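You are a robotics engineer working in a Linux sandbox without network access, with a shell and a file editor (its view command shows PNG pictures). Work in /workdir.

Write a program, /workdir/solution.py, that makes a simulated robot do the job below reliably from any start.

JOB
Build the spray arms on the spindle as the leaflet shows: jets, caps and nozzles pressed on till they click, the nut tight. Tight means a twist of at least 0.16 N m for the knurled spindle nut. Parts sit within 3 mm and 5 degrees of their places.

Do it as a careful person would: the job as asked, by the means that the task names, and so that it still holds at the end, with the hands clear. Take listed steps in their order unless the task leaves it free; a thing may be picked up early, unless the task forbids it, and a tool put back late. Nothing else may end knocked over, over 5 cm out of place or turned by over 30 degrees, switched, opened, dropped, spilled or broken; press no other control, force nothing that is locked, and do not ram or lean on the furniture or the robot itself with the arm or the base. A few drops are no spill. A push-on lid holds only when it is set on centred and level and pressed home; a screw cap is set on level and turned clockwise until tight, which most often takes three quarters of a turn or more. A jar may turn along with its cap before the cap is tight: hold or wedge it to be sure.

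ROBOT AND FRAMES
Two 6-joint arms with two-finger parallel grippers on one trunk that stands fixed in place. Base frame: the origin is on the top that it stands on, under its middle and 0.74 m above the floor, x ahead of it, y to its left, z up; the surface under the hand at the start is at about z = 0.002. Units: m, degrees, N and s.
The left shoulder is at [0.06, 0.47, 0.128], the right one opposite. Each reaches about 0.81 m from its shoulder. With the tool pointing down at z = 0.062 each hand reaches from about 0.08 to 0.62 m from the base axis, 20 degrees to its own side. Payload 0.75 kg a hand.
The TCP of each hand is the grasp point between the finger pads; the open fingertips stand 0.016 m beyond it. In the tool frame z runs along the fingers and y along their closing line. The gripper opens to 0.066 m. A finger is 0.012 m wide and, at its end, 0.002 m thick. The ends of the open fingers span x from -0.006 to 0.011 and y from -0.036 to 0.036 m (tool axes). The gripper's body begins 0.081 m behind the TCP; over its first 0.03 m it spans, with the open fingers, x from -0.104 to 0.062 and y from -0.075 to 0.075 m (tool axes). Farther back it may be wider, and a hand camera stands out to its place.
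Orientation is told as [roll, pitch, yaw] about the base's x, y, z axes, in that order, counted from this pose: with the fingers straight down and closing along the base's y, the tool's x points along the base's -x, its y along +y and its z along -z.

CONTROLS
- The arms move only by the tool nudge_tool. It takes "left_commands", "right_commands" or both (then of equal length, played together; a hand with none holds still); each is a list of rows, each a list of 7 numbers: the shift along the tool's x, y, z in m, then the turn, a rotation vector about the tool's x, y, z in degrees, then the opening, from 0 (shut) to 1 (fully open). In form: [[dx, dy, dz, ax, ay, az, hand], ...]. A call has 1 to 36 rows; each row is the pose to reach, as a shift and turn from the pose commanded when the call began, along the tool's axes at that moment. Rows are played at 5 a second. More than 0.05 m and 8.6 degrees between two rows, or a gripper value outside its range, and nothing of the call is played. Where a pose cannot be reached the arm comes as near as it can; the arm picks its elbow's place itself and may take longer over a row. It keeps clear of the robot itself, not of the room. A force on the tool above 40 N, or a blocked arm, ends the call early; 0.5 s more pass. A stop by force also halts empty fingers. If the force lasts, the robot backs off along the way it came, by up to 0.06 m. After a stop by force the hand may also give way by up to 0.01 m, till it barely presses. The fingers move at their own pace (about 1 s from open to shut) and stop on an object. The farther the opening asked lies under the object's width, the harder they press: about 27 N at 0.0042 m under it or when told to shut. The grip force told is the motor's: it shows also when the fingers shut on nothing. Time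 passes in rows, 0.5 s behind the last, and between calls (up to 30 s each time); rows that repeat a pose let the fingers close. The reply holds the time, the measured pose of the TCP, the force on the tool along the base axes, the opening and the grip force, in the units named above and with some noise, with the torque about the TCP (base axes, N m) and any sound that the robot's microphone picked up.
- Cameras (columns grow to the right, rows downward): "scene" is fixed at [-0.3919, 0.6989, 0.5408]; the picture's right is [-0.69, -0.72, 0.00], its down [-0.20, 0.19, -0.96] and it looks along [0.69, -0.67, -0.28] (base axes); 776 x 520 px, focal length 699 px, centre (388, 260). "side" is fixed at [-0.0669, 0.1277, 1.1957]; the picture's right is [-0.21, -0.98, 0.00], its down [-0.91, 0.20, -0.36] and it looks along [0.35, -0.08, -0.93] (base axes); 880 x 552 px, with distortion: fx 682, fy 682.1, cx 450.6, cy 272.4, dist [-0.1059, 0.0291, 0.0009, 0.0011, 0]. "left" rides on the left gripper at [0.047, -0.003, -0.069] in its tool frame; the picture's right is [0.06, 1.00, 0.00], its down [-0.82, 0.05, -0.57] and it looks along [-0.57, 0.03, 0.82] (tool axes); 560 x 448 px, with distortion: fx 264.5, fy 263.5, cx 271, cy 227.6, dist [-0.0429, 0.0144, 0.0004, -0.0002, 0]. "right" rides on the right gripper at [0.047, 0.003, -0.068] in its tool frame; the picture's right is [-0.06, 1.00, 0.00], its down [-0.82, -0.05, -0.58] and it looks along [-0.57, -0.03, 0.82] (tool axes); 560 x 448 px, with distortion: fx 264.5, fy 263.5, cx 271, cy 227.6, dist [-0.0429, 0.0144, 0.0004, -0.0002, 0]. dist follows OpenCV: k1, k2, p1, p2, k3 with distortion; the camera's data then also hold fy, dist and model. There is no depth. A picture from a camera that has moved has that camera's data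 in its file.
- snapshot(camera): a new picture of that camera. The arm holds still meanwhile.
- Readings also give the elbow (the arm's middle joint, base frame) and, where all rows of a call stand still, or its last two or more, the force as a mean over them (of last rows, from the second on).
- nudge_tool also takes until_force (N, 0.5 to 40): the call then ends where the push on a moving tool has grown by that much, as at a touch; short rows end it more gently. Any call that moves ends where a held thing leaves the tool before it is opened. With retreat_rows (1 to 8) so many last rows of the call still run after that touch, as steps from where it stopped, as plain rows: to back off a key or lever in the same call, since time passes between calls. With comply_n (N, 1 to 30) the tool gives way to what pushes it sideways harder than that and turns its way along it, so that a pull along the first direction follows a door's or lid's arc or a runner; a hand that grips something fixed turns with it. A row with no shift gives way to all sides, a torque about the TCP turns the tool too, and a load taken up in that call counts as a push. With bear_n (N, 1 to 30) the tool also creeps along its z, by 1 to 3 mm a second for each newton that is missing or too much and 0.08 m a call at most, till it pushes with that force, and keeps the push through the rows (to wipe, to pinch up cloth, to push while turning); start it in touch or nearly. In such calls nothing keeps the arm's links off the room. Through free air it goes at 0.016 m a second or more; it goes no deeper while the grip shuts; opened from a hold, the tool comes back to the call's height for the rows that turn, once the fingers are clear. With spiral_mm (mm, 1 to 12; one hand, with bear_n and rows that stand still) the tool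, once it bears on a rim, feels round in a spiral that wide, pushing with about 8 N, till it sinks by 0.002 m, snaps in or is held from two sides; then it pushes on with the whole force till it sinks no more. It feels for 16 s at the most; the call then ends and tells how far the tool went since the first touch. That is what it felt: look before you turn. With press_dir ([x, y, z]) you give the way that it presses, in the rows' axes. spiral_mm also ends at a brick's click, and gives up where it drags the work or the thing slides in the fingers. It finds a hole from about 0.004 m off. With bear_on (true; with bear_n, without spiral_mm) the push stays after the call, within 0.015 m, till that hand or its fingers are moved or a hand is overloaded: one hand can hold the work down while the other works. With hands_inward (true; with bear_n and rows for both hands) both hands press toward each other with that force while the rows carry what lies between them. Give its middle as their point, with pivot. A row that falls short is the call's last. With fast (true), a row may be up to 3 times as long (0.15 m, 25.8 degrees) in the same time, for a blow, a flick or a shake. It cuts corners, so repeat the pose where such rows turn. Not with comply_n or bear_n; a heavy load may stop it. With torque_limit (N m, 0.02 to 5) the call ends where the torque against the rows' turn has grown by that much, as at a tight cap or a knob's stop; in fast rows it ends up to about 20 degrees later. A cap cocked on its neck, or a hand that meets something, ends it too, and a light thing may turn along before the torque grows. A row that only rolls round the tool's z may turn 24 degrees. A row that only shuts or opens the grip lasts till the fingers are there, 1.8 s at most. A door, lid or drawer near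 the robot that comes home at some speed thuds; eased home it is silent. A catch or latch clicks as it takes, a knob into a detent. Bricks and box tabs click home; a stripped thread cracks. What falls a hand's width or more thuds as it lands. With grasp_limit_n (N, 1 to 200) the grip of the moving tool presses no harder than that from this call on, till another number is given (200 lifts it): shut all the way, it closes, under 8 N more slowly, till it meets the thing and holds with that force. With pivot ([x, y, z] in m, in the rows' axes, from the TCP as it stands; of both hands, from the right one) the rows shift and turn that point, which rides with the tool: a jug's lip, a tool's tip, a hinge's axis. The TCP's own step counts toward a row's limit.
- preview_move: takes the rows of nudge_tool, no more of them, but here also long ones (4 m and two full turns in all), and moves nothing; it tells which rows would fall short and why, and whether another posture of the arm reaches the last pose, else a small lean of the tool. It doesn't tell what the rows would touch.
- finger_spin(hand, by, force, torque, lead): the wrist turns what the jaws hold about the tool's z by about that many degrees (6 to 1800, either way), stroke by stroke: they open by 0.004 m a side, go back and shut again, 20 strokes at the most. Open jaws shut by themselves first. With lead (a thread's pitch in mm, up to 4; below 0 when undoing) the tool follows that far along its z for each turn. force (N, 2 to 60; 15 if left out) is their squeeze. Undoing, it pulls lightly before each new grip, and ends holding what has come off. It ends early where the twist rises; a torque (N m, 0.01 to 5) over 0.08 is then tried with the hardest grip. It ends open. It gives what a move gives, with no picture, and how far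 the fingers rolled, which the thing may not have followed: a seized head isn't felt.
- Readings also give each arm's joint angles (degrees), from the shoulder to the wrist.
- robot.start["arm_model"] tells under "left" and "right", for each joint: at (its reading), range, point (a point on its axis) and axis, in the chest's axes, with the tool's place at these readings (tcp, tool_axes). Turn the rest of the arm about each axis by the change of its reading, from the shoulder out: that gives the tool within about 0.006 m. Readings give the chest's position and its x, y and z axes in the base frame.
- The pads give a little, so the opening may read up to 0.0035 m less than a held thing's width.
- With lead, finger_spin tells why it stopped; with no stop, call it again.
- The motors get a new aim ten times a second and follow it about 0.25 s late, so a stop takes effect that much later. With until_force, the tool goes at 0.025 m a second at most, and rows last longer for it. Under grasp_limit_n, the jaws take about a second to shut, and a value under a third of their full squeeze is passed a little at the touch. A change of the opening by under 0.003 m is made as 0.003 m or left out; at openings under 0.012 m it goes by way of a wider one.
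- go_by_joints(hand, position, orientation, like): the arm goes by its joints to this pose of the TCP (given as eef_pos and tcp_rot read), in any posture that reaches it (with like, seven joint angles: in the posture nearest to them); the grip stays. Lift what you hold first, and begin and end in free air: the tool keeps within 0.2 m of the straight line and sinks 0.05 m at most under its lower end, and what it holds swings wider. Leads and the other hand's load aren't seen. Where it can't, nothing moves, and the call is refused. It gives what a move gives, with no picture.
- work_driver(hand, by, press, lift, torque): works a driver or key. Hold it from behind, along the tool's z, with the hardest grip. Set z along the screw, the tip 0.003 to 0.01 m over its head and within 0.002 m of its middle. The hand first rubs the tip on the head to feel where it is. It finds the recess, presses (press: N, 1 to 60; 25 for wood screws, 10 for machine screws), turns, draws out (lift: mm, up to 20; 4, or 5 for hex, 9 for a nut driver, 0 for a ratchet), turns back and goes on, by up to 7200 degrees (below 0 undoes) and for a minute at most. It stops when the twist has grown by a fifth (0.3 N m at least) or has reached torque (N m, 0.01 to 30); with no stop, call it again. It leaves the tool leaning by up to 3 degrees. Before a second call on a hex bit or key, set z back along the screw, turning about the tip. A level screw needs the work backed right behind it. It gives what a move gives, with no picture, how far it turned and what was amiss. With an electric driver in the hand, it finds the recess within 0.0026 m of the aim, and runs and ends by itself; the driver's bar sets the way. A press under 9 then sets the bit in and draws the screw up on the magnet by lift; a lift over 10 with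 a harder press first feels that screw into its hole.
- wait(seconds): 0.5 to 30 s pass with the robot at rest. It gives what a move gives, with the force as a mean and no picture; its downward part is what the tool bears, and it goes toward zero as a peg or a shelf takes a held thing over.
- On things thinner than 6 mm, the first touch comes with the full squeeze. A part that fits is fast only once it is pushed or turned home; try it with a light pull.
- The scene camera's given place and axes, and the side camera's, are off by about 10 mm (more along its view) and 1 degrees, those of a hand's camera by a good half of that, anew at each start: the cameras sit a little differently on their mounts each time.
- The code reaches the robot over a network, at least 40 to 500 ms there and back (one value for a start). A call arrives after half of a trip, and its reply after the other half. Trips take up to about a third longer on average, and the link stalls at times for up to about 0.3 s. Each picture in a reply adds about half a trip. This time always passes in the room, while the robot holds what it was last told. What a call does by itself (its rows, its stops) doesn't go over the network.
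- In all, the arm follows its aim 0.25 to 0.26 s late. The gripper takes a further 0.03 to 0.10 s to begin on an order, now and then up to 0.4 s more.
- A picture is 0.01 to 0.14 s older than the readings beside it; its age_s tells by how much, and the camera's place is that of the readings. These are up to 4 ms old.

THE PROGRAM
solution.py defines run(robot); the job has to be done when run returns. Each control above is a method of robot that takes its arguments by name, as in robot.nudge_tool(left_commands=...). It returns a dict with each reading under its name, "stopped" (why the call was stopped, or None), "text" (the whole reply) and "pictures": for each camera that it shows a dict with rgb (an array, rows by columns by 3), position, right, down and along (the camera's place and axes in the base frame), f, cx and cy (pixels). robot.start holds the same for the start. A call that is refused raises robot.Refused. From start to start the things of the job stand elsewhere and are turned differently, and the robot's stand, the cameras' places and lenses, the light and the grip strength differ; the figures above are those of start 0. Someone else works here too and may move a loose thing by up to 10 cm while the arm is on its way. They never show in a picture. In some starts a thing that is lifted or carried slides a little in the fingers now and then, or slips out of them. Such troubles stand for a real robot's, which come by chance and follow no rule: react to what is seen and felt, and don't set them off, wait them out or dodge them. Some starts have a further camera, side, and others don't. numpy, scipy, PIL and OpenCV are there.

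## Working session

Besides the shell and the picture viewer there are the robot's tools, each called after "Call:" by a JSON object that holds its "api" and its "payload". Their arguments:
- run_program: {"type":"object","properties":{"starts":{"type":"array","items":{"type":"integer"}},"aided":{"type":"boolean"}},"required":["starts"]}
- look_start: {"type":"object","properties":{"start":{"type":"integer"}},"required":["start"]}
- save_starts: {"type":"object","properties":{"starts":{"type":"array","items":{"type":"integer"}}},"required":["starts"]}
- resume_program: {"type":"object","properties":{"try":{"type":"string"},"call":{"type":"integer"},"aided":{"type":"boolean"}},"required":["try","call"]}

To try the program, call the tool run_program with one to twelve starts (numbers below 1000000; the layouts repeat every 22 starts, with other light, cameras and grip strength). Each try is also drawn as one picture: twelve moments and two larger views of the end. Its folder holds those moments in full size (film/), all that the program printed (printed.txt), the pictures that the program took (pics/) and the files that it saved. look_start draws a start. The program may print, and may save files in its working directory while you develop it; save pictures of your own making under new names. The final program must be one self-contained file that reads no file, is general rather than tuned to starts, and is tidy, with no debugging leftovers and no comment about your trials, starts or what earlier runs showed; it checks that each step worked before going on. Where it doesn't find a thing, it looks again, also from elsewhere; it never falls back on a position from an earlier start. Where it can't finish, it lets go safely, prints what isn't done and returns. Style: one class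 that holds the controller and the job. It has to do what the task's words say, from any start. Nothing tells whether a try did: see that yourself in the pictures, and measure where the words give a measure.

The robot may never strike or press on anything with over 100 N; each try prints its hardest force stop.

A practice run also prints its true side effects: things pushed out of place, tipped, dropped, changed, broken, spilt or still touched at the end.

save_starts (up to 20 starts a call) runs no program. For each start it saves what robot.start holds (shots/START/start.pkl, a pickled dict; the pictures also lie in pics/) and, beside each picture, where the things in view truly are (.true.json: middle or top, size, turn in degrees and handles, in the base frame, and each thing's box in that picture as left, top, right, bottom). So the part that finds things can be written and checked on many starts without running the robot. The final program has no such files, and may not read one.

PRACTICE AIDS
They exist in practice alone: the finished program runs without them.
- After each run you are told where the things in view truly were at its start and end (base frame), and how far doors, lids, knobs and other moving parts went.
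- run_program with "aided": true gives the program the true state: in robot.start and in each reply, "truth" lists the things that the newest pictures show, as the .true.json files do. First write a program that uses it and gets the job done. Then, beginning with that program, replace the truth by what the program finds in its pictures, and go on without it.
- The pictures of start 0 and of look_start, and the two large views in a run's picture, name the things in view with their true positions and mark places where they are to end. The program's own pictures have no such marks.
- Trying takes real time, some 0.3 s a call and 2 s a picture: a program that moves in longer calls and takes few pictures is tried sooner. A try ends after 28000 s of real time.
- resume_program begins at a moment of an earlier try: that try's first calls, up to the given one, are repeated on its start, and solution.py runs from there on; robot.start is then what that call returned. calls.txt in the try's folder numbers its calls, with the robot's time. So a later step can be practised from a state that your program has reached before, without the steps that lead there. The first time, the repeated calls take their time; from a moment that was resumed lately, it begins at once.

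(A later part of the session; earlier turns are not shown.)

```bash
cd /workdir; cat src/4_calib.py src/5_find.py src/6_plan.py src/7_survey.py
```

```text
# ---------------------------------------------------------------- calibrating arm and camera

def rays_through(view, pixels):
    """Directions of pixels in the camera's frame, with z = 1."""
    flat = cv2.undistortPoints(np.reshape(pixels, (-1, 1, 2)).astype(float), view.lens, view.dist)[:, 0]
    return np.c_[flat, np.ones(len(flat))]


def matched_rays(views):
    """Spots that two views both show: the views' numbers and the rays in each."""
    sift, found = cv2.SIFT_create(1500, contrastThreshold=0.02, enable_precise_upscale=True), []
    for view in views:
        spots, looks = sift.detectAndCompute(cv2.cvtColor(view.rgb, cv2.COLOR_RGB2GRAY), 255 - view.fingers)
        small = np.array([spot.size < 9 for spot in spots], bool)
        if small.sum() > 10:
            looks = np.sqrt(looks[small] / looks[small].sum(1, keepdims=True))
            found.append((rays_through(view, [spot.pt for spot in spots])[small], looks))
        else:
            found.append(None)
    result = []
    for i, j in combinations([k for k in range(len(views)) if found[k]], 2):
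        likeness = found[i][1] @ found[j][1].T
        best, (second, first) = likeness.argmax(1), np.partition(likeness, -2, axis=1)[:, -2:].T
        a, b = found[i][0], found[j][0][best]
        keep = (1 - first < 0.55 * (1 - second)) & (likeness.argmax(0)[best] == np.arange(len(best)))
        keep &= np.linalg.norm(a - b, axis=1) > 0.01
        if keep.sum() >= 10:
            chosen = np.flatnonzero(keep)[::keep.sum() // 150 + 1]
            result.append((np.full(len(chosen), i), np.full(len(chosen), j), a[chosen], b[chosen]))
    return [np.concatenate(column) for column in zip(*result)]


def ray_gaps(cameras, first, second, a, b):
    """By what angle each pair of rays fails to meet."""
    a, b = np.einsum("nij,nj->ni", cameras[first, :3, :3], a), np.einsum("nij,nj->ni", cameras[second, :3, :3], b)
    base = cameras[second, :3, 3] - cameras[first, :3, 3]
    across_a, across_b = np.cross(base, a), np.cross(base, b)
    size = (np.cross(across_a, cameras[second, :3, 2]) ** 2 + np.cross(across_b, cameras[first, :3, 2]) ** 2).sum(1)
    return (across_a * b).sum(1) / np.sqrt(size + 1e-12)


def meeting_points(cameras, first, second, a, b):
    """The points in the room at which pairs of rays meet at a fair angle."""
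    good = np.abs(ray_gaps(cameras, first, second, a, b)) < 0.1 * DEG
    a, b = np.einsum("nij,nj->ni", cameras[first, :3, :3], a), np.einsum("nij,nj->ni", cameras[second, :3, :3], b)
    across = np.cross(a, b)
    depth = (np.cross(cameras[second, :3, 3] - cameras[first, :3, 3], b) * across).sum(1) / (across ** 2 + 1e-12).sum(1)
    good &= (depth > 0.05) & (np.linalg.norm(across, axis=1) > 0.12 * np.linalg.norm(a, axis=1) * np.linalg.norm(b, axis=1))
    return (cameras[first, :3, 3] + depth[:, None] * a)[good]


# ---------------------------------------------------------------- the things of the job

def small_part(name, count, colour, grip, *shape):
    """A round part. Its colour is a hue (degrees) with a saturation, or a word; grip is how high the fingers' ends go."""
    return SimpleNamespace(name=name, count=count, colour=colour, grip=grip * MM, yaw=0.0, shape=list(shape), stubs=None,
                           radius=max(solid.a for solid in shape), height=max(solid.z1 for solid in shape))


def spray_arm(name, yaw, sag, bar, hub, top, stubs):
    """A bar along y with a hub, which the leaflet shows turned by yaw on the stand, where a press tips it by sag.

    Each stub is told by its distance from the hub, its radius, that of its mouth, and the part that goes on it.
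    """
    fittings = {side * y * MM: part for y, _, _, part in stubs for side in (-1, 1)}
    stubs = {side * y * MM: [cone(bar.z1 / MM, top - 1.5, radius, y=side * y, rims=(True, False)), circle(top, mouth, y=side * y)]
             for y, radius, mouth, _ in stubs for side in (-1, 1)}
    return SimpleNamespace(name=name, count=1, colour=None, grip=bar.z1 + 3 * MM, yaw=yaw * DEG, radius=hub.a, height=hub.z1,
                           sag=sag * DEG, bar=bar, stubs=stubs, stub_top=top * MM, fittings=fittings,
                           shape=[bar, hub, circle(hub.z1 / MM - 1, 6.1)] + sum(stubs.values(), []))


def tapered(radius, shoulder, top, top_radius, foot=0.0):
    return cone(foot, shoulder, radius, rims=(True, False)), cone(shoulder, top, radius, top_radius, rims=(False, True))


RING = small_part("bearing ring", 2, "white", 3, cone(1.1, 12, 16.9), circle(11.4, 6.15))
SLEEVE = small_part("spacer sleeve", 1, "black", 6, cone(1.1, 22, 11.85), circle(21.3, 6.25))
WASHER = small_part("thrust washer", 1, (29, 0.9), 2, cone(0.9, 8, 15), circle(7.5, 6.15))
CAP = small_part("flushing cap", 2, (150, 0.6), 3.5, *tapered(10.9, 14.6, 16.7, 9.8))
DRIVE_JET = small_part("drive jet", 2, (62, 0.78), 4, *tapered(8.4, 12.5, 18, 5), circle(18, 1.9))
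WASH_JET = small_part("wash jet", 4, (-77, 0.78), 4, *DRIVE_JET.shape)
NOZZLE = small_part("rinse nozzle", 4, (96, 0.58), 3, *tapered(7, 10.4, 17.2, 4), circle(17.2, 0.95))
NUT = small_part("spindle nut", 1, "black", 8, cone(0, 7, 10.5), *tapered(15.6, 19.9, 22.1, 14.1, foot=7))
WASH_ARM = spray_arm("wash arm", 0, 0.6, box(0.4, 16.7, 13.8, 161.3), cone(0, 25.6, 21.8), 26,
                     [(146, 5.8, 4.3, CAP), (112, 4.1, 2.2, DRIVE_JET), (80, 4.1, 2.2, WASH_JET), (48, 4.1, 2.2, WASH_JET)])
RINSE_ARM = spray_arm("rinse arm", 90, 2.2, box(0.2, 14.1, 7.8, 115), cone(0, 29.8, 17.7), 23.7,
                      [(100, 3.35, 1.3, NOZZLE), (55, 3.35, 1.3, NOZZLE)])
STAND = SimpleNamespace(name="stand", count=1, colour=None, radius=70 * MM, height=0.0, shape=[
    box(0, 7.1, 44, 54.6), box(0, 5.1, 14.4, 144.7), box(5, 50.5, 11.8, 9.6, y=130.1), box(5, 50.5, 11.8, 9.6, y=-130.1),
    cone(7, 14, 27.6, 20.7, rims=(True, False)), cone(14, 39.4, 20.7, rims=(False, True)), cone(39.4, 151.4, 5.8),
    cone(151.4, 164, 3.9, rims=(False, False)), circle(165.1, 3)])
KINDS = [WASH_ARM, RINSE_ARM, RING, WASHER, NUT, SLEEVE, CAP, DRIVE_JET, WASH_JET, NOZZLE]
COLLAR_TOP, SHAFT_TOP, SPINDLE_TOP = 40 * MM, 154 * MM, 166 * MM


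def thing(kind, place, shape=None, step=4 * MM):
    shape = shape or kind.shape
    return SimpleNamespace(kind=kind, place=place, shape=shape, points=surface(shape, step), fittings={})


def cloud(things):
    return np.vstack([carry(item.place, item.points) for item in things])


def shifted(shape, y, z):
    return [SimpleNamespace(**{**vars(solid), "y": solid.y + y, "z0": solid.z0 + z, "z1": solid.z1 + z}) for solid in shape]


def fitted_shape(kind, fittings):
    """An arm's shape with parts on its stubs; fittings tells their kinds by the stubs' places."""
    return kind.shape[:3] + [solid for y, stub in kind.stubs.items()
                             for solid in (shifted(fittings[y].shape, y, kind.bar.z1 + 1.2 * MM) if y in fittings else stub)]


def pressed(arm, y):
    """The place that an arm on the spindle takes under a press on its stub at y."""
    edge = np.array([0, np.sign(y) * arm.kind.radius, arm.kind.height / 2])
    return arm.place @ pose(edge, turn([-np.sign(y) * arm.kind.sag, 0, 0])) @ pose(-edge)


def middle(part):
    return carry(part.place, part.kind.height / 2 * UP)


def tilt(place):
    return np.arccos(np.clip(place[2, 2], -1, 1))


# ---------------------------------------------------------------- finding things on the bench

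CELL = 2 * MM
BENCH = np.stack(np.meshgrid(np.arange(0, 0.68, CELL), np.arange(-0.64, 0.22, CELL), [12 * MM], indexing="ij"), -1)[:, :, 0]
FREE_BENCH = (np.linalg.norm(BENCH - SHOULDER * [1, 1, 0], axis=2) > 0.11) & (np.linalg.norm(BENCH, axis=2) > 0.07)


def doubts(x, y, z, tilt=0.01, yaw=0.01):
    """For fit_shape, from mm and degrees."""
    return np.array([x * MM, y * MM, z * MM, tilt * DEG, tilt * DEG, yaw * DEG])


def bench_picture(views, covers):
    """The bench from straight above: for each cell, the median colour over the views that show it (else not a number)."""
    layers = []
    for view in views:
        blocked = view.fingers.copy()
        for cover in covers:
            for solid in cover.shape:
                if cover.place[2, 3] + solid.z1 > 35 * MM:
                    blot(blocked, view, solid, cover.place)
        pixels, shown = project(view, BENCH)
        rays = BENCH - view.camera[:3, 3]
        shown &= (sample(blocked, pixels) == 0) & (rays[..., 2] < -0.5 * np.linalg.norm(rays, axis=2))
        layers.append(np.where(shown[..., None], sample(view.lab, pixels), np.nan))
    layers = np.sort(layers, axis=0)
    count = np.isfinite(layers).sum(0, keepdims=True)
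    return (np.take_along_axis(layers, (count - 1) // 2, 0) + np.take_along_axis(layers, count // 2, 0))[0] / 2


def saturations(lab):
    """Hue and saturation as a complex number, which shadows hardly change."""
    return lab[..., 1] / (lab[..., 0] + 16) + 1j * (lab[..., 2] / (lab[..., 0] + 16))


def likeness(lab, colour):
    """How well Lab colours match a part's, from 0 to 1."""
    tint = saturations(lab)
    if isinstance(colour, str):
        shade = (lab[..., 0] - 35) / 60 if colour == "white" else (55 - lab[..., 0]) / 22
        return np.nan_to_num(np.clip(shade, 0, 1) * np.exp(-(np.abs(tint) / 0.18) ** 4))
    tint = tint * np.exp(-1j * colour[0] * DEG) / colour[1]
    return np.nan_to_num(np.exp(-(np.minimum(tint.real - 1, 0) / 0.45) ** 4 - (np.angle(tint) / (17 * DEG)) ** 4))


def peaks(score, count, least):
    """The cells of a score's highest peaks."""
    cells = np.argwhere((score == maximum_filter(score, 11)) & (score > least))
    return [tuple(cell) for cell in cells[np.argsort(-score[tuple(cells.T)])[:count]]]


def spots_by_colour(picture, kind):
    """Where a patch of a round part's colour and size stands out."""
    away = np.hypot(*np.mgrid[-13:14, -13:14]) * CELL
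    inside = (away < 0.85 * kind.radius) & (away > 7 * MM if kind is RING else True)
    outside = (away > kind.radius + 2 * MM) & (away < kind.radius + 8 * MM)
    bore = away < 4 * MM if kind is RING else outside
    score = cv2.filter2D(likeness(picture, kind.colour), -1, inside / inside.sum() - 0.5 * (outside / outside.sum() + bore / bore.sum()))
    return [pose(BENCH[cell] * [1, 1, 0]) for cell in peaks(score * FREE_BENCH, kind.count + 10, 0.08)]


def spots_by_outline(picture, kind):
    """Where, and turned how, the edges run as those of a long thing do."""
    slopes = cv2.Sobel(picture, -1, 0, 1) + 1j * cv2.Sobel(picture, -1, 1, 0)
    field = np.nan_to_num((slopes ** 2).sum(2))
    field /= np.abs(field) + 30 ** 2
    field = [cv2.GaussianBlur(half, None, 1) for half in (field.real, field.imag)]
    points, tangents = outline(kind.shape[:3], 10 * UP, 4 * MM)
    yaws, scores = np.arange(-90, 90, 2.5) * DEG, []
    for yaw in yaws:
        cells = np.round(points @ turn(yaw * UP).T / CELL).astype(int) + 85
        pattern = np.zeros((171, 171), complex)
        pattern[cells[:, 0], cells[:, 1]] = -((tangents[:, 0] + 1j * tangents[:, 1]) * np.exp(1j * yaw)) ** 2 / len(points)
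        scores.append(cv2.filter2D(field[0], -1, pattern.real) + cv2.filter2D(field[1], -1, pattern.imag))
    best = np.argmax(scores, 0)
    return [pose(BENCH[cell] * [1, 1, 0], turn(yaws[best[cell]] * UP)) for cell in peaks(np.max(scores, 0), 6, 0.1)]


def colour_share(views, kind, place, covers=()):
    """How much of a placed part shows its colour."""
    if kind.colour is None:
        return 1.0
    angles = np.arange(12) * 30 * DEG
    points = carry(place, [[0.7 * kind.radius * np.cos(angle), 0.7 * kind.radius * np.sin(angle), share * kind.height]
                           for angle in angles for share in (0.5, 0.8)])
    shares = []
    for view in views:
        pixels, shown = project(view, points)
        shown &= uncovered(view, points, pixels, covers)
        shares += list(likeness(sample(view.lab, pixels[None])[0], kind.colour)[shown])
    return np.mean(shares) if len(shares) >= 8 else 0.0


def nearest_views(views, point, count=6):
    """The views that show a point from nearest."""
    shown = []
    for view in views:
        pixel, inside = project(view, point[None])
        if inside[0] and not sample(view.fingers, pixel[None])[0, 0]:
            shown.append(view)
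    return sorted(shown, key=lambda view: np.linalg.norm(view.camera[:3, 3] - point))[:count]


def locate(views, kind, place, span, covers):
    """The true place of a thing that lies within span of a guess, and how sure that is, from 0 to 1."""
    place = slide_shape(views, kind.shape, place, span, covers)
    if kind.colour is None:
        return fit_shape(views, kind.shape, place, doubts(2, 2, 2, tilt=0.5, yaw=3), (6, 4, 2.5, 1.5), covers)
    doubt = doubts(2, 2, 1, tilt=5, yaw=15 if 45 * DEG < tilt(place) < 135 * DEG else 0.01)
    place, share = fit_shape(views, kind.shape, place, doubt, (4, 2.5, 1.5, 1.5), covers)
    return place, share * min(1.0, 2 * colour_share(views, kind, place, covers))


def ways_to_lie(kind, spot):
    """The places that a fallen part may have at a spot: on its head, or on its side."""
    ways = [] if kind in (RING, WASHER, SLEEVE) else [pose(spot + kind.height * UP, DOWNWARD)]
    for yaw in np.arange(0, 360, 30) * DEG:
        rotation = turn(yaw * UP) @ turn([0, -np.pi / 2, 0])
        ways.append(pose(spot + kind.radius * UP - rotation[:, 2] * kind.height / 2, rotation))
    return ways


def sightings(views, picture, kind, covers, fallen=False):
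    """The places where a thing of that kind seems to be, each with a score from 0 to 1, the best first."""
    found = []
    for spot in (spots_by_colour if kind.colour else spots_by_outline)(picture, kind):
        near = nearest_views(views, spot[:3, 3] + 10 * MM * UP, 4 if fallen else 6)
        ways = [spot] + (ways_to_lie(kind, spot[:3, 3]) if fallen and kind.colour else [])
        place, score = max((locate(near, kind, way, 15 * MM, covers) for way in ways), key=lambda result: result[1])
        found.append((score * min(1.0, 0.5 + 0.25 * len(near)), place))
    found.sort(key=lambda sighting: -sighting[0])
    return [(score, place) for k, (score, place) in enumerate(found)
            if all(flat_distance(place[:3, 3], other[:3, 3]) > kind.radius for _, other in found[:k])]


# ---------------------------------------------------------------- keeping clear

# The hand, in mm along the tool's axes; "back" counts from the fingers' ends.
FINGER_BACK, FINGER_FRONT, FINGER_REAR, FINGER_THICKNESS = np.array([[0, 55, 70, 89], [-1, -20, -27, -27], [9.5, 24, 30, 30],
                                                                     [2.5, 20, 23, 30]]) * MM
HAND_BLOCKS = np.array([[[-32, -78, 89], [32, 78, 135]], [[35, -18, 78], [64, 18, 120]],
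                        [[-106, -28, 103], [0, 28, 180]], [[-35, -35, 135], [35, 35, 240]]]) * MM
ROBOT_BASES = np.vstack([surface([cone(0, 12, 108), cone(12, 90, 72)], 6 * MM) + SHOULDER * [1, 1, 0],
                         surface([cone(0, 100, 48), cone(100, 300, 25, x=-15)], 6 * MM)])


def leaflet(points):
    """A slab in the place of the printed sheet that stands among these points; a list of one, or of none."""
    points = points[(points[:, 2] > 0.04) & (points[:, 2] < 0.4) & (np.linalg.norm(points - SHOULDER, axis=1) < 1.1)]
    if len(points) < 200:
        return []
    trios = points[np.random.default_rng(0).integers(len(points), size=(200, 3))]
    normals = np.cross(trios[:, 1] - trios[:, 0], trios[:, 2] - trios[:, 0]) + 1e-12
    normals /= np.linalg.norm(normals, axis=1, keepdims=True)
    within = np.abs(normals @ points.T - (normals * trios[:, 0]).sum(1, keepdims=True)) < 2 * MM
    sheet = points[within[np.argmax(within.sum(1) * (np.abs(normals[:, 2]) < 0.9))]]
    sheet = sheet[cKDTree(sheet).query(sheet, 15)[0][:, -1] < 20 * MM]
    if len(sheet) < 100:
        return []
    normal = np.linalg.svd(sheet - sheet.mean(0), full_matrices=False)[2][2]
    normal *= np.sign(normal @ (SHOULDER - sheet[0]))
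    level = np.cross(UP, normal) / np.linalg.norm(np.cross(UP, normal))
    frame = pose(sheet.mean(0), np.array([level, np.cross(normal, level), normal]).T)
    low, high = np.percentile(carry(inverse(frame), sheet)[:, :2] / MM, [0.2, 99.8], axis=0) + [[-16, 0], [16, 25]]
    low[1] = -frame[2, 3] / frame[2, 1] / MM
    return [thing(None, frame, [box(-25, 1, *(high - low) / 2, *(high + low) / 2)], 7 * MM)]


def clutter(picture, known):
    """Points over the brightly coloured patches of the bench that belong to none of the known points."""
    coloured = cv2.erode(np.uint8(np.nan_to_num(np.abs(saturations(picture))) > 0.45), np.ones((2, 2)))[::2, ::2] > 0
    cells = BENCH[::2, ::2][coloured]
    cells = cells[cKDTree(known[:, :2]).query(cells[:, :2])[0] > 14 * MM]
    return np.vstack([cells, cells + 18 * MM * UP])


def plain_cells(picture, centre):
    """The cells of the bench that lie well within the even surface round a point."""
    colours = np.nan_to_num(picture)
    usual = np.median(colours[np.linalg.norm(BENCH - centre, axis=2) < 0.13], axis=0)
    plain = np.linalg.norm((colours - usual) * [0.4, 1, 1], axis=2) < 8
    return BENCH[cv2.distanceTransform(np.uint8(plain), cv2.DIST_L2, 3) * CELL > 22 * MM][::5] * [1, 1, 0]


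def block_gap(points, low, high):
    """Distance of the nearest point from a block; below zero inside it."""
    beyond = np.maximum(low - points, points - high)
    return (np.linalg.norm(np.maximum(beyond, 0), axis=1) + np.minimum(beyond.max(1), 0)).min(initial=1.0)


def hand_gap(points, tool, opening):
    """How far the hand at this pose keeps from the points, and its body from the bench."""
    local = carry(inverse(tool), points) * [1, 1, -1] + TIPS[2] * UP
    local = local[np.abs(local - 0.1 * UP).max(1) < 0.15]
    front, rear, thickness = (np.interp(local[:, 2], FINGER_BACK, size) for size in (FINGER_FRONT, FINGER_REAR, FINGER_THICKNESS))
    zero = 0 * front
    finger = block_gap(np.c_[local[:, 0], np.abs(local[:, 1]) - opening / 2, local[:, 2]],
                       np.c_[front, zero, zero], np.c_[rear, thickness, zero + FINGER_BACK[-1]])
    lowest = carry(tool, np.array([[-106, 0, -88], [64, 0, -61]]) * MM)[:, 2].min()
    return min(finger, lowest, *(block_gap(local, *block) for block in HAND_BLOCKS))


def forearm_gap(points, joints):
    elbow, wrist = chain(joints)[1][[2, 4]]
    shares = np.clip((points - elbow) @ (wrist - elbow) / FOREARM ** 2, 0, 1)
    return np.linalg.norm(points - elbow - shares[:, None] * (wrist - elbow), axis=1).min(initial=1.0) - 30 * MM


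# ---------------------------------------------------------------- controller and job

# Where the hand looks over the bench from: x, y, z of its fingers' ends (m), yaw and lean (degrees).
SURVEY = [(0.22, -0.47, 0.24, 0, -10), (0.32, -0.50, 0.22, 0, 0), (0.36, -0.47, 0.15, 15, 30), (0.42, -0.48, 0.22, 10, 10),
          (0.38, -0.42, 0.22, 80, 0), (0.32, -0.45, 0.25, 45, 15), (0.44, -0.36, 0.22, 0, 10), (0.30, -0.36, 0.30, -20, 15),
          (0.18, -0.33, 0.22, 0, -10), (0.10, -0.29, 0.23, 30, -5), (0.12, -0.20, 0.22, 0, -10), (0.24, -0.22, 0.23, 0, 0),
          (0.33, -0.22, 0.23, 0, 0), (0.30, -0.25, 0.33, 0, 25), (0.43, -0.22, 0.23, 10, 12), (0.36, -0.14, 0.23, -75, 0),
          (0.33, -0.10, 0.24, -45, 15), (0.41, -0.08, 0.21, 15, 20), (0.41, -0.06, 0.16, -10, 25), (0.38, -0.02, 0.20, 50, 22),
          (0.30, 0.02, 0.20, 55, 20), (0.31, -0.06, 0.21, 0, 5), (0.22, -0.06, 0.21, 0, 0), (0.15, -0.10, 0.21, 0, -5),
          (0.20, -0.16, 0.23, 100, 0), (0.25, -0.30, 0.23, 150, 0)]

# What the leaflet puts on the spindle, from below.
STACK = [RING, WASH_ARM, SLEEVE, RING, RINSE_ARM, WASHER]
SURE = 0.5  # the score from which a thing counts as seen
PADS = TIPS - 4 * MM * UP  # the middle of the grip, in the tool frame


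def seat_height(count):
    """How high the stack is with so many parts."""
    return COLLAR_TOP + sum(round(kind.height, 3) for kind in STACK[:count])


def centred_in_fingers(kind, place):
    """A part's place in the tool's frame, once the fingers have closed on it."""
    axis = place[:3, 2] * [1, 0, 1] / np.hypot(place[0, 2], place[2, 2])
    centre = carry(place, kind.height / 2 * UP) * [1, 0, 1] + [0, 0.7 * MM, 0]
    return pose(centre - axis * kind.height / 2, np.array([np.cross([0, 1, 0], axis), [0, 1, 0], axis]).T)
```

```bash
cd /workdir; cat devsol.py; echo ------; cat devlog.py; echo -----; cat devstate.py; echo -----; cat exp.py; echo ----; cat lk.py; echo ----; cat off.py; echo ---; cat tools.py; ls runs | tail -30; ls old tmp
```

```text
import sys; sys.path.insert(0,'/workdir')
import importlib, core, devstate, json, pickle
from devlog import Logged
def run(robot):
    importlib.reload(core); importlib.reload(devstate)
    r=Logged(robot); core.ROBOT=r; core.LOG=open('debug.txt','w'); devstate.trace(core,r)
    if robot.start['clock']>0:
        import exp; importlib.reload(exp); return exp.go(core,r)
    devstate.hook(core,r,'states'); core.run(r)
------
import pickle
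class Logged:
    """wraps robot, logs all calls"""
    def __init__(s,robot):
        s.r=robot; s.start=robot.start; s.Refused=robot.Refused; s.f=open('log.pkl','wb'); s.n=0
        s._put('start',{},robot.start)
    def _put(s,name,kw,r):
        r={k:v for k,v in r.items()}
        if r.get('pictures'):
            import cv2
            P={}
            for c,p in r['pictures'].items():
                P[c]={k:v for k,v in p.items() if k!='rgb'}
                P[c]['png']=cv2.imencode('.png',p['rgb'][:,:,::-1],[cv2.IMWRITE_PNG_COMPRESSION,1])[1].tobytes()
            r['pictures']=P
        pickle.dump((s.n,name,kw,r),s.f); s.f.flush(); s.n+=1
    def __getattr__(s,name):
        fn=getattr(s.r,name)
        def call(**kw):
            try: r=fn(**kw)
            except s.Refused as e:
                s._put(name,kw,{'refused':str(e)}); raise
            s._put(name,kw,r); return r
        return call
-----
import pickle,io
def dump(core,b,path,**extra):
    names={id(k):k.name for k in core.KINDS+[core.STAND]}
    class P(pickle.Pickler):
        def persistent_id(s,o): return names.get(id(o))
    st={k:v for k,v in vars(b).items() if k not in('robot','reply')}
    with open(path,'wb') as f: P(f).dump((st,extra))
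def load(core,robot,path):
    K={k.name:k for k in core.KINDS+[core.STAND]}
    class U(pickle.Unpickler):
        def persistent_load(s,n): return K[n]
    st,extra=U(open(path,'rb')).load()
    b=core.Builder.__new__(core.Builder); vars(b).update(getattr(core,'DEFAULTS',{})); vars(b).update(st); b.robot=robot; b.reply=robot.start
    return b,extra
def hook(core,r,folder):
    """dump the state at each step's start"""
    import os; os.makedirs(folder,exist_ok=True)
    att=core.Builder.attempt; count=[0]
    def attempt(b,step,*a,**k):
        dump(core,b,f'{folder}/{count[0]:02d}_{r.n-1}.pkl',step=count[0]); count[0]+=1
        return att(b,step,*a,**k)
    core.Builder.attempt=attempt; return count
def trace(core,r):
    """record every play and look"""
    import sys
    f=open('trace.pkl','wb'); g=open('looks.pkl','wb'); play,look=core.Builder.play,core.Builder.look
    def p(b,*a,**k):
        try: return play(b,*a,**k)
        finally: pickle.dump(dict(n=r.n-1,fn=sys._getframe(1).f_code.co_name,aim=b.aim,joints=b.joints,band=b.friction_band(b.joints),tips=b.tips,force=b.reply['right_ft_force']),f); f.flush()
    def T(p): return None if p is None else (p.kind.name,p.place.copy(),dict((y,k.name) for y,k in p.fittings.items()))
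    def l(b,*a,**k):
        v=look(b,*a,**k); fr=sys._getframe(1); loc=fr.f_locals
        pickle.dump(dict(n=r.n,fn=fr.f_code.co_name,joints=v.joints,width=v.width,camera=v.camera,mount=b.mount,tool=b.tool,lens=v.lens,dist=v.dist,held=T(b.held),part=T(loc['part']) if 'part' in loc else None,y=loc.get('y'),stack=[T(p) for p in b.stack],stand=b.stand and b.stand.place,cal=(b.base,b.offsets,b.flex)),g); g.flush()
        return v
    core.Builder.play,core.Builder.look=p,l
def stream(path):
    out=[]
    with open(path,'rb') as f:
        while True:
            try: x=pickle.load(f)
            except Exception: return out
            out+=x if isinstance(x,list) else [x]
-----
import numpy as np, devstate
def tr(c,b,kind):
    T=b.reply.get('truth',[]); t=[t for t in T if t['name']=='rinse arm']
    return 'y%s t%s'%(t[0]['yaw'],t[0]['tilt']) if t else ''
def capture(c,b,arm_kind,y,yaw,offsets,sag=2):
    MM,DEG,UP,carry,pose,turn=c.MM,c.DEG,c.UP,c.carry,c.pose,c.turn
    arm,kind=b.mounted(arm_kind),arm_kind.fittings[y]
    if not b.held: b.fetch(kind)
    def frame():
        out=arm.place[:3,1]*np.sign(y); R=turn((c.wrapped(c.heading(arm.place),np.pi/2)+yaw*DEG)*UP)
        return out,R@[-1,0,0],turn(np.cross(UP,out)*sag*DEG)@R
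    stub=carry(arm.place,[0,y,arm_kind.stub_top]); z0=stub[2]; O,X,R=frame()
    b.travel(b.holding_at(pose(stub+25*MM*UP-25*MM*X,R)))
    for k,(do,dx) in enumerate(offsets):
        b.move(b.holding_at(pose(stub+14*MM*UP-25*MM*X,R)),pace=10*MM)
        v=b.look(); b.check_grip(v)
        if not b.sits_straight():
            c.debug('TRY not straight'); b.set_down(); return capture(c,b,arm_kind,y,yaw,offsets[k:],sag)
        stub=b.find_stub(arm,y,v); zs=stub[2]-z0; stub[2]=z0; yaw0=c.heading(arm.place); O,X,R=frame()
        t=stub+dx*MM*X+do*MM*O
        q=b.joints_for(b.holding_at(pose(t,R))); q[1]+=11*MM/b.slopes(c.TIPS)[2,1]
        b.settle(b.true_pose(q),2*MM)
        p=b.held.place[:3,3]; b.slacken(); log=[]
        def rec(tag=''):
            e=carry(b.tool,p)-stub
            log.append(tag+'(%.1f %.1f %.1f|%.2f %s)'%(e@O/MM,e@X/MM,e[2]/MM,(b.aim[1]-b.joints[1]-b.friction_band(b.joints)[1,1])/DEG,tr(c,b,kind)))
            return e
        b.trim(p,t,.45*MM); m=b.miss(p,stub); log.append('m(%.1f %.1f)'%(-m@O[:2]/MM,-m@X[:2]/MM))
        held=b.sink(carry(b.tool,p)[2]-z0+5*MM); e=rec()
        while not held and e[2]>-11*MM: held=b.sink(2*MM); e=rec()
        if held:
            a=b.aim.copy()
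            for amp in(.4,.55):
                b.play([a+amp*DEG*np.r_[0,0,0,np.cos(w),np.sin(w),0] for w in np.arange(9)*60*DEG]+[a]); e=rec('W')
                if e[2]<-(4.5*MM+.035*abs(y)): break
        v=b.look(); b.check_grip(v); pl=b.track(arm,v); s=carry(b.tool,b.held.place[:3,3])-carry(pl,[0,y,arm_kind.stub_top])
        c.debug('TRY',y/MM,do,dx,'zs',zs/MM,' '.join(log),'SEEN',[s@O/MM,s@X/MM,s[2]/MM],'turn',(c.heading(pl)-yaw0)/DEG,'pivot',b.held.place[0,2]/DEG)
        if k>=len(offsets)-3 and held and b.sits_straight() and e[2]<-(1.5*MM+.035*abs(y)):
            ck=b.bear_till_click(); c.debug('TRY pressed',ck[0],tr(c,b,kind))
            if ck[0]:
                b.let_go(7*MM); f={**arm.fittings,y:kind}
                vars(arm).update(vars(c.thing(arm_kind,arm.place,c.fitted_shape(arm_kind,f))),fittings=f)
                b.move(c.lifted(b.tool,25*MM),pace=12*MM); b.look(); return
        b.move(c.lifted(b.tool,20*MM),pace=6*MM)
def go(c,r):
    b,e=devstate.load(c,r,'/workdir/runs/025_start8/states/15_833.pkl')
    for y,yaw in((-100,90),(100,90),(-55,-90),(55,-90)):
        capture(c,b,c.RINSE_ARM,y*c.MM,yaw,[(.4,0),(1.3,0),(-.5,0),(.4,.9),(.4,-.9)]+[(.4,0)]*3)
----
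from off import *
import pickle,functools
KN={k.name:k for k in KINDS}
@functools.lru_cache(2)
def _log(run): return readlog(run)
def looks(run): 
    import devstate; L=devstate.stream(f'/workdir/runs/{run}/looks.pkl')
    for l in L: l['run']=run
    return L
def view(l,hand=False):
    im=rgb(_log(l['run'])[l['n']-1][3]['pictures']['right'])
    v=SimpleNamespace(rgb=im,lab=cv2.cvtColor(im.astype(np.float32)/255,cv2.COLOR_RGB2Lab),lens=l['lens'],dist=l['dist'],joints=l['joints'],width=l['width'],camera=l['mount'] if hand else l['camera'])
    v.fingers=finger_mask(v,l['mount'])*(not hand); v.fingers=v.fingers.astype(np.uint8); return v
----
# offline helpers: rebuild views from a log
from dev import *
from tools import readlog,rgb,sheet,truth
from scipy.spatial import cKDTree
class Replay:
    Refused=Exception
    def __init__(s,run):
        s.L=readlog(run); s.start=s.L[0][3]; s.cur=next(r for n,name,kw,r in s.L if r.get('pictures') and 'right' in r['pictures'])
    def snapshot(s,camera):
        p=dict(s.cur['pictures']['right']); p['rgb']=rgb(p); return {'pictures':{'right':p}}
def views(run,cal=cal0,only=None):
    R=Replay(run); b=Builder(R); cal(b); V={}
    for n,name,kw,r in R.L:
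        if 'right_eef_pos' in r: b.note(r)
        if r.get('pictures') and 'right' in r['pictures'] and (only is None or n in only): R.cur=r; V[n]=b.look(); V[n].n=n; V[n].tool=b.tool
    return b,V
def at(x,y,z,yaw=0): return pose(np.array([x,y,z])/1000,turn([0,0,yaw*DEG]))
def dimfit(fn,x0,views,names,reaches=(4,3,2,1.5,1.5),tint=1.0,covers=()):
    x=np.array(x0,float)
    for reach in reaches:
        obs=[]; sh,pl=fn(x)
        for v in views:
            P,uv,nn=edge_points(v,sh,pl,covers)
            if len(P)<5: continue
            d,s=find_edges(v,uv,nn,reach,tint); J=[]; eye=carry(inverse(pl),v.camera[:3,3])
            for k in range(len(x)):
                y=x.copy(); y[k]+=0.002; sh2,pl2=fn(y)
                P2,_=outline(sh2,carry(inverse(pl2),v.camera[:3,3]),3*np.linalg.norm(eye)/v.lens[0,0])
                dd,ii=cKDTree(P2).query(P); j=((project(v,carry(pl2,P2[ii]))[0]-uv)*nn).sum(1)/0.002; j[dd>2e-5]=0; J.append(j)
            obs.append((np.array(J).T,d,np.clip(s/10,0,1)*(s>2)))
        J,d,w=[np.concatenate(a) for a in zip(*obs)]; dx=np.zeros(len(x))
        for it in range(8):
            W=w/(1+((d-J@dx)/(reach/4))**2); H=J.T@(J*W[:,None])+np.eye(len(x))*0.3; dx=np.linalg.solve(H,J.T@(W*d))
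        x+=dx
    print(' '.join('%s=%.2f'%(n,a) for n,a in zip(names.split(),x)),'inl',round(((abs(d-J@dx)<.7)&(w>0)).mean(),2),len(d))
    return x
def overlay(v,items,s=4,size=None,pad=8):
    im=cv2.resize(v.rgb[:,:,::-1],None,fx=s,fy=s,interpolation=cv2.INTER_CUBIC).copy(); U=[]
    for sh,pl in items:
        P,uv,nn=edge_points(v,sh,pl); U.append(uv)
        for u in uv: cv2.circle(im,tuple(((u+.5)*s).astype(int)),1,(255,0,255),-1)
    U=np.vstack(U)
    if len(U):
        a=np.maximum(U.min(0)-pad,0); b=U.max(0)+pad; im=im[int(a[1]*s):int(b[1]*s),int(a[0]*s):int(b[0]*s)]
    if size: k=min(size[0]/im.shape[1],size[1]/im.shape[0]); im=cv2.resize(im,None,fx=k,fy=k,interpolation=cv2.INTER_AREA if k<1 else cv2.INTER_CUBIC)
    return im
def ground(v,uv,z):
    x=cv2.undistortPoints(np.array([[uv]],float),v.lens,v.dist)[0,0]; d=v.camera[:3,:3]@np.r_[x,1]; return v.camera[:3,3]+d*(z-v.camera[2,3])/d[2]
---
import numpy as np, cv2, pickle, json, glob
from PIL import Image
def load(s): return pickle.load(open(f'/workdir/shots/{s}/start.pkl','rb'))
def truth(s):
    out=[]
    for f in sorted(glob.glob(f'/workdir/shots/{s}/pics/*.true.json')):
        for t in json.load(open(f))['things']:
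            if not any(o['name']==t['name'] and o.get('centre')==t.get('centre') for o in out): out.append(t)
    return out
def crop(src,box,scale,dst):
    im=Image.open(src).convert('RGB').crop(box)
    im=im.resize((int(im.width*scale),int(im.height*scale)),Image.LANCZOS); im.save(dst)
def sheet(files,cols,dst,scale=1.0,labels=None):
    ims=[cv2.imread(f) if isinstance(f,str) else f for f in files]
    ims=[cv2.resize(i,None,fx=scale,fy=scale,interpolation=cv2.INTER_AREA if scale<1 else cv2.INTER_CUBIC) for i in ims]
    h=max(i.shape[0] for i in ims); w=max(i.shape[1] for i in ims)
    rows=(len(ims)+cols-1)//cols
    S=np.zeros((rows*h,cols*w,3),np.uint8)
    for k,i in enumerate(ims):
        r,c=divmod(k,cols); S[r*h:r*h+i.shape[0],c*w:c*w+i.shape[1]]=i
        if labels: cv2.putText(S,str(labels[k]),(c*w+4,r*h+16),cv2.FONT_HERSHEY_SIMPLEX,0.55,(0,255,255),2)
    cv2.imwrite(dst,S)
def readlog(run):
    out=[]
    with open(f'/workdir/runs/{run}/log.pkl','rb') as f:
        while True:
            try: out.append(pickle.load(f))
            except Exception: break
    return out
def rgb(p): return cv2.imdecode(np.frombuffer(p['png'],np.uint8),1)[:,:,::-1].copy()
015_start0
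016_start0
017_start0
018_start0
019_start0
020_start0
021_start0
022_start10
022_start12
022_start13
022_start15
022_start16
022_start2
022_start21
022_start5
022_start7
022_start8
023_start2
023_start7
023_start8
024_start2
025_start15
025_start2
025_start5
025_start8
026_start15
027_start15
028_start8
029_start8
030_start8
old:
8_control_029.py
9_job_029.py
core023.py
core025.py
vis.py

tmp:
F5.pkl
G10.npy
G12.npy
G13.npy
G15.npy
G16.npy
G2.npy
G21.npy
G5.npy
G7.npy
G8.npy
M10.pkl
M12.pkl
M13.pkl
M15.pkl
M16.pkl
M2.pkl
M21.pkl
M5.pkl
M7.pkl
M8.pkl
a.png
acc.py
b.png
b10.pkl
b12.pkl
b13.pkl
b15.pkl
b16.pkl
b2.pkl
b21.pkl
b5.pkl
b7.pkl
b8.pkl
ba_004_start0.pkl
bias.py
body.py
c.png
cal.py
cal10.npy
cal12.npy
cal13.npy
cal15.npy
cal16.npy
cal2.npy
cal2.py
cal21.npy
cal3.py
cal5.npy
cal7.npy
cal8.npy
col.py
dim2.py
dim3.py
dims.py
dims2.py
enc.py
fd.py
fd2.py
gb.py
held.py
heldfit.py
hous.py
lf.py
lf2.py
m10.png
m12.png
m13.png
m15.png
m16.png
m2.png
m21.png
m5.png
m7.png
m8.png
mos.py
o.png
p16.py
presses.py
pv.py
raw_004_start0.pkl
right0.png
scene0.png
side0.png
side1.png
sim.py
sv.py
t.py
tr.py
trace.py
trk.py
zoom.py
```

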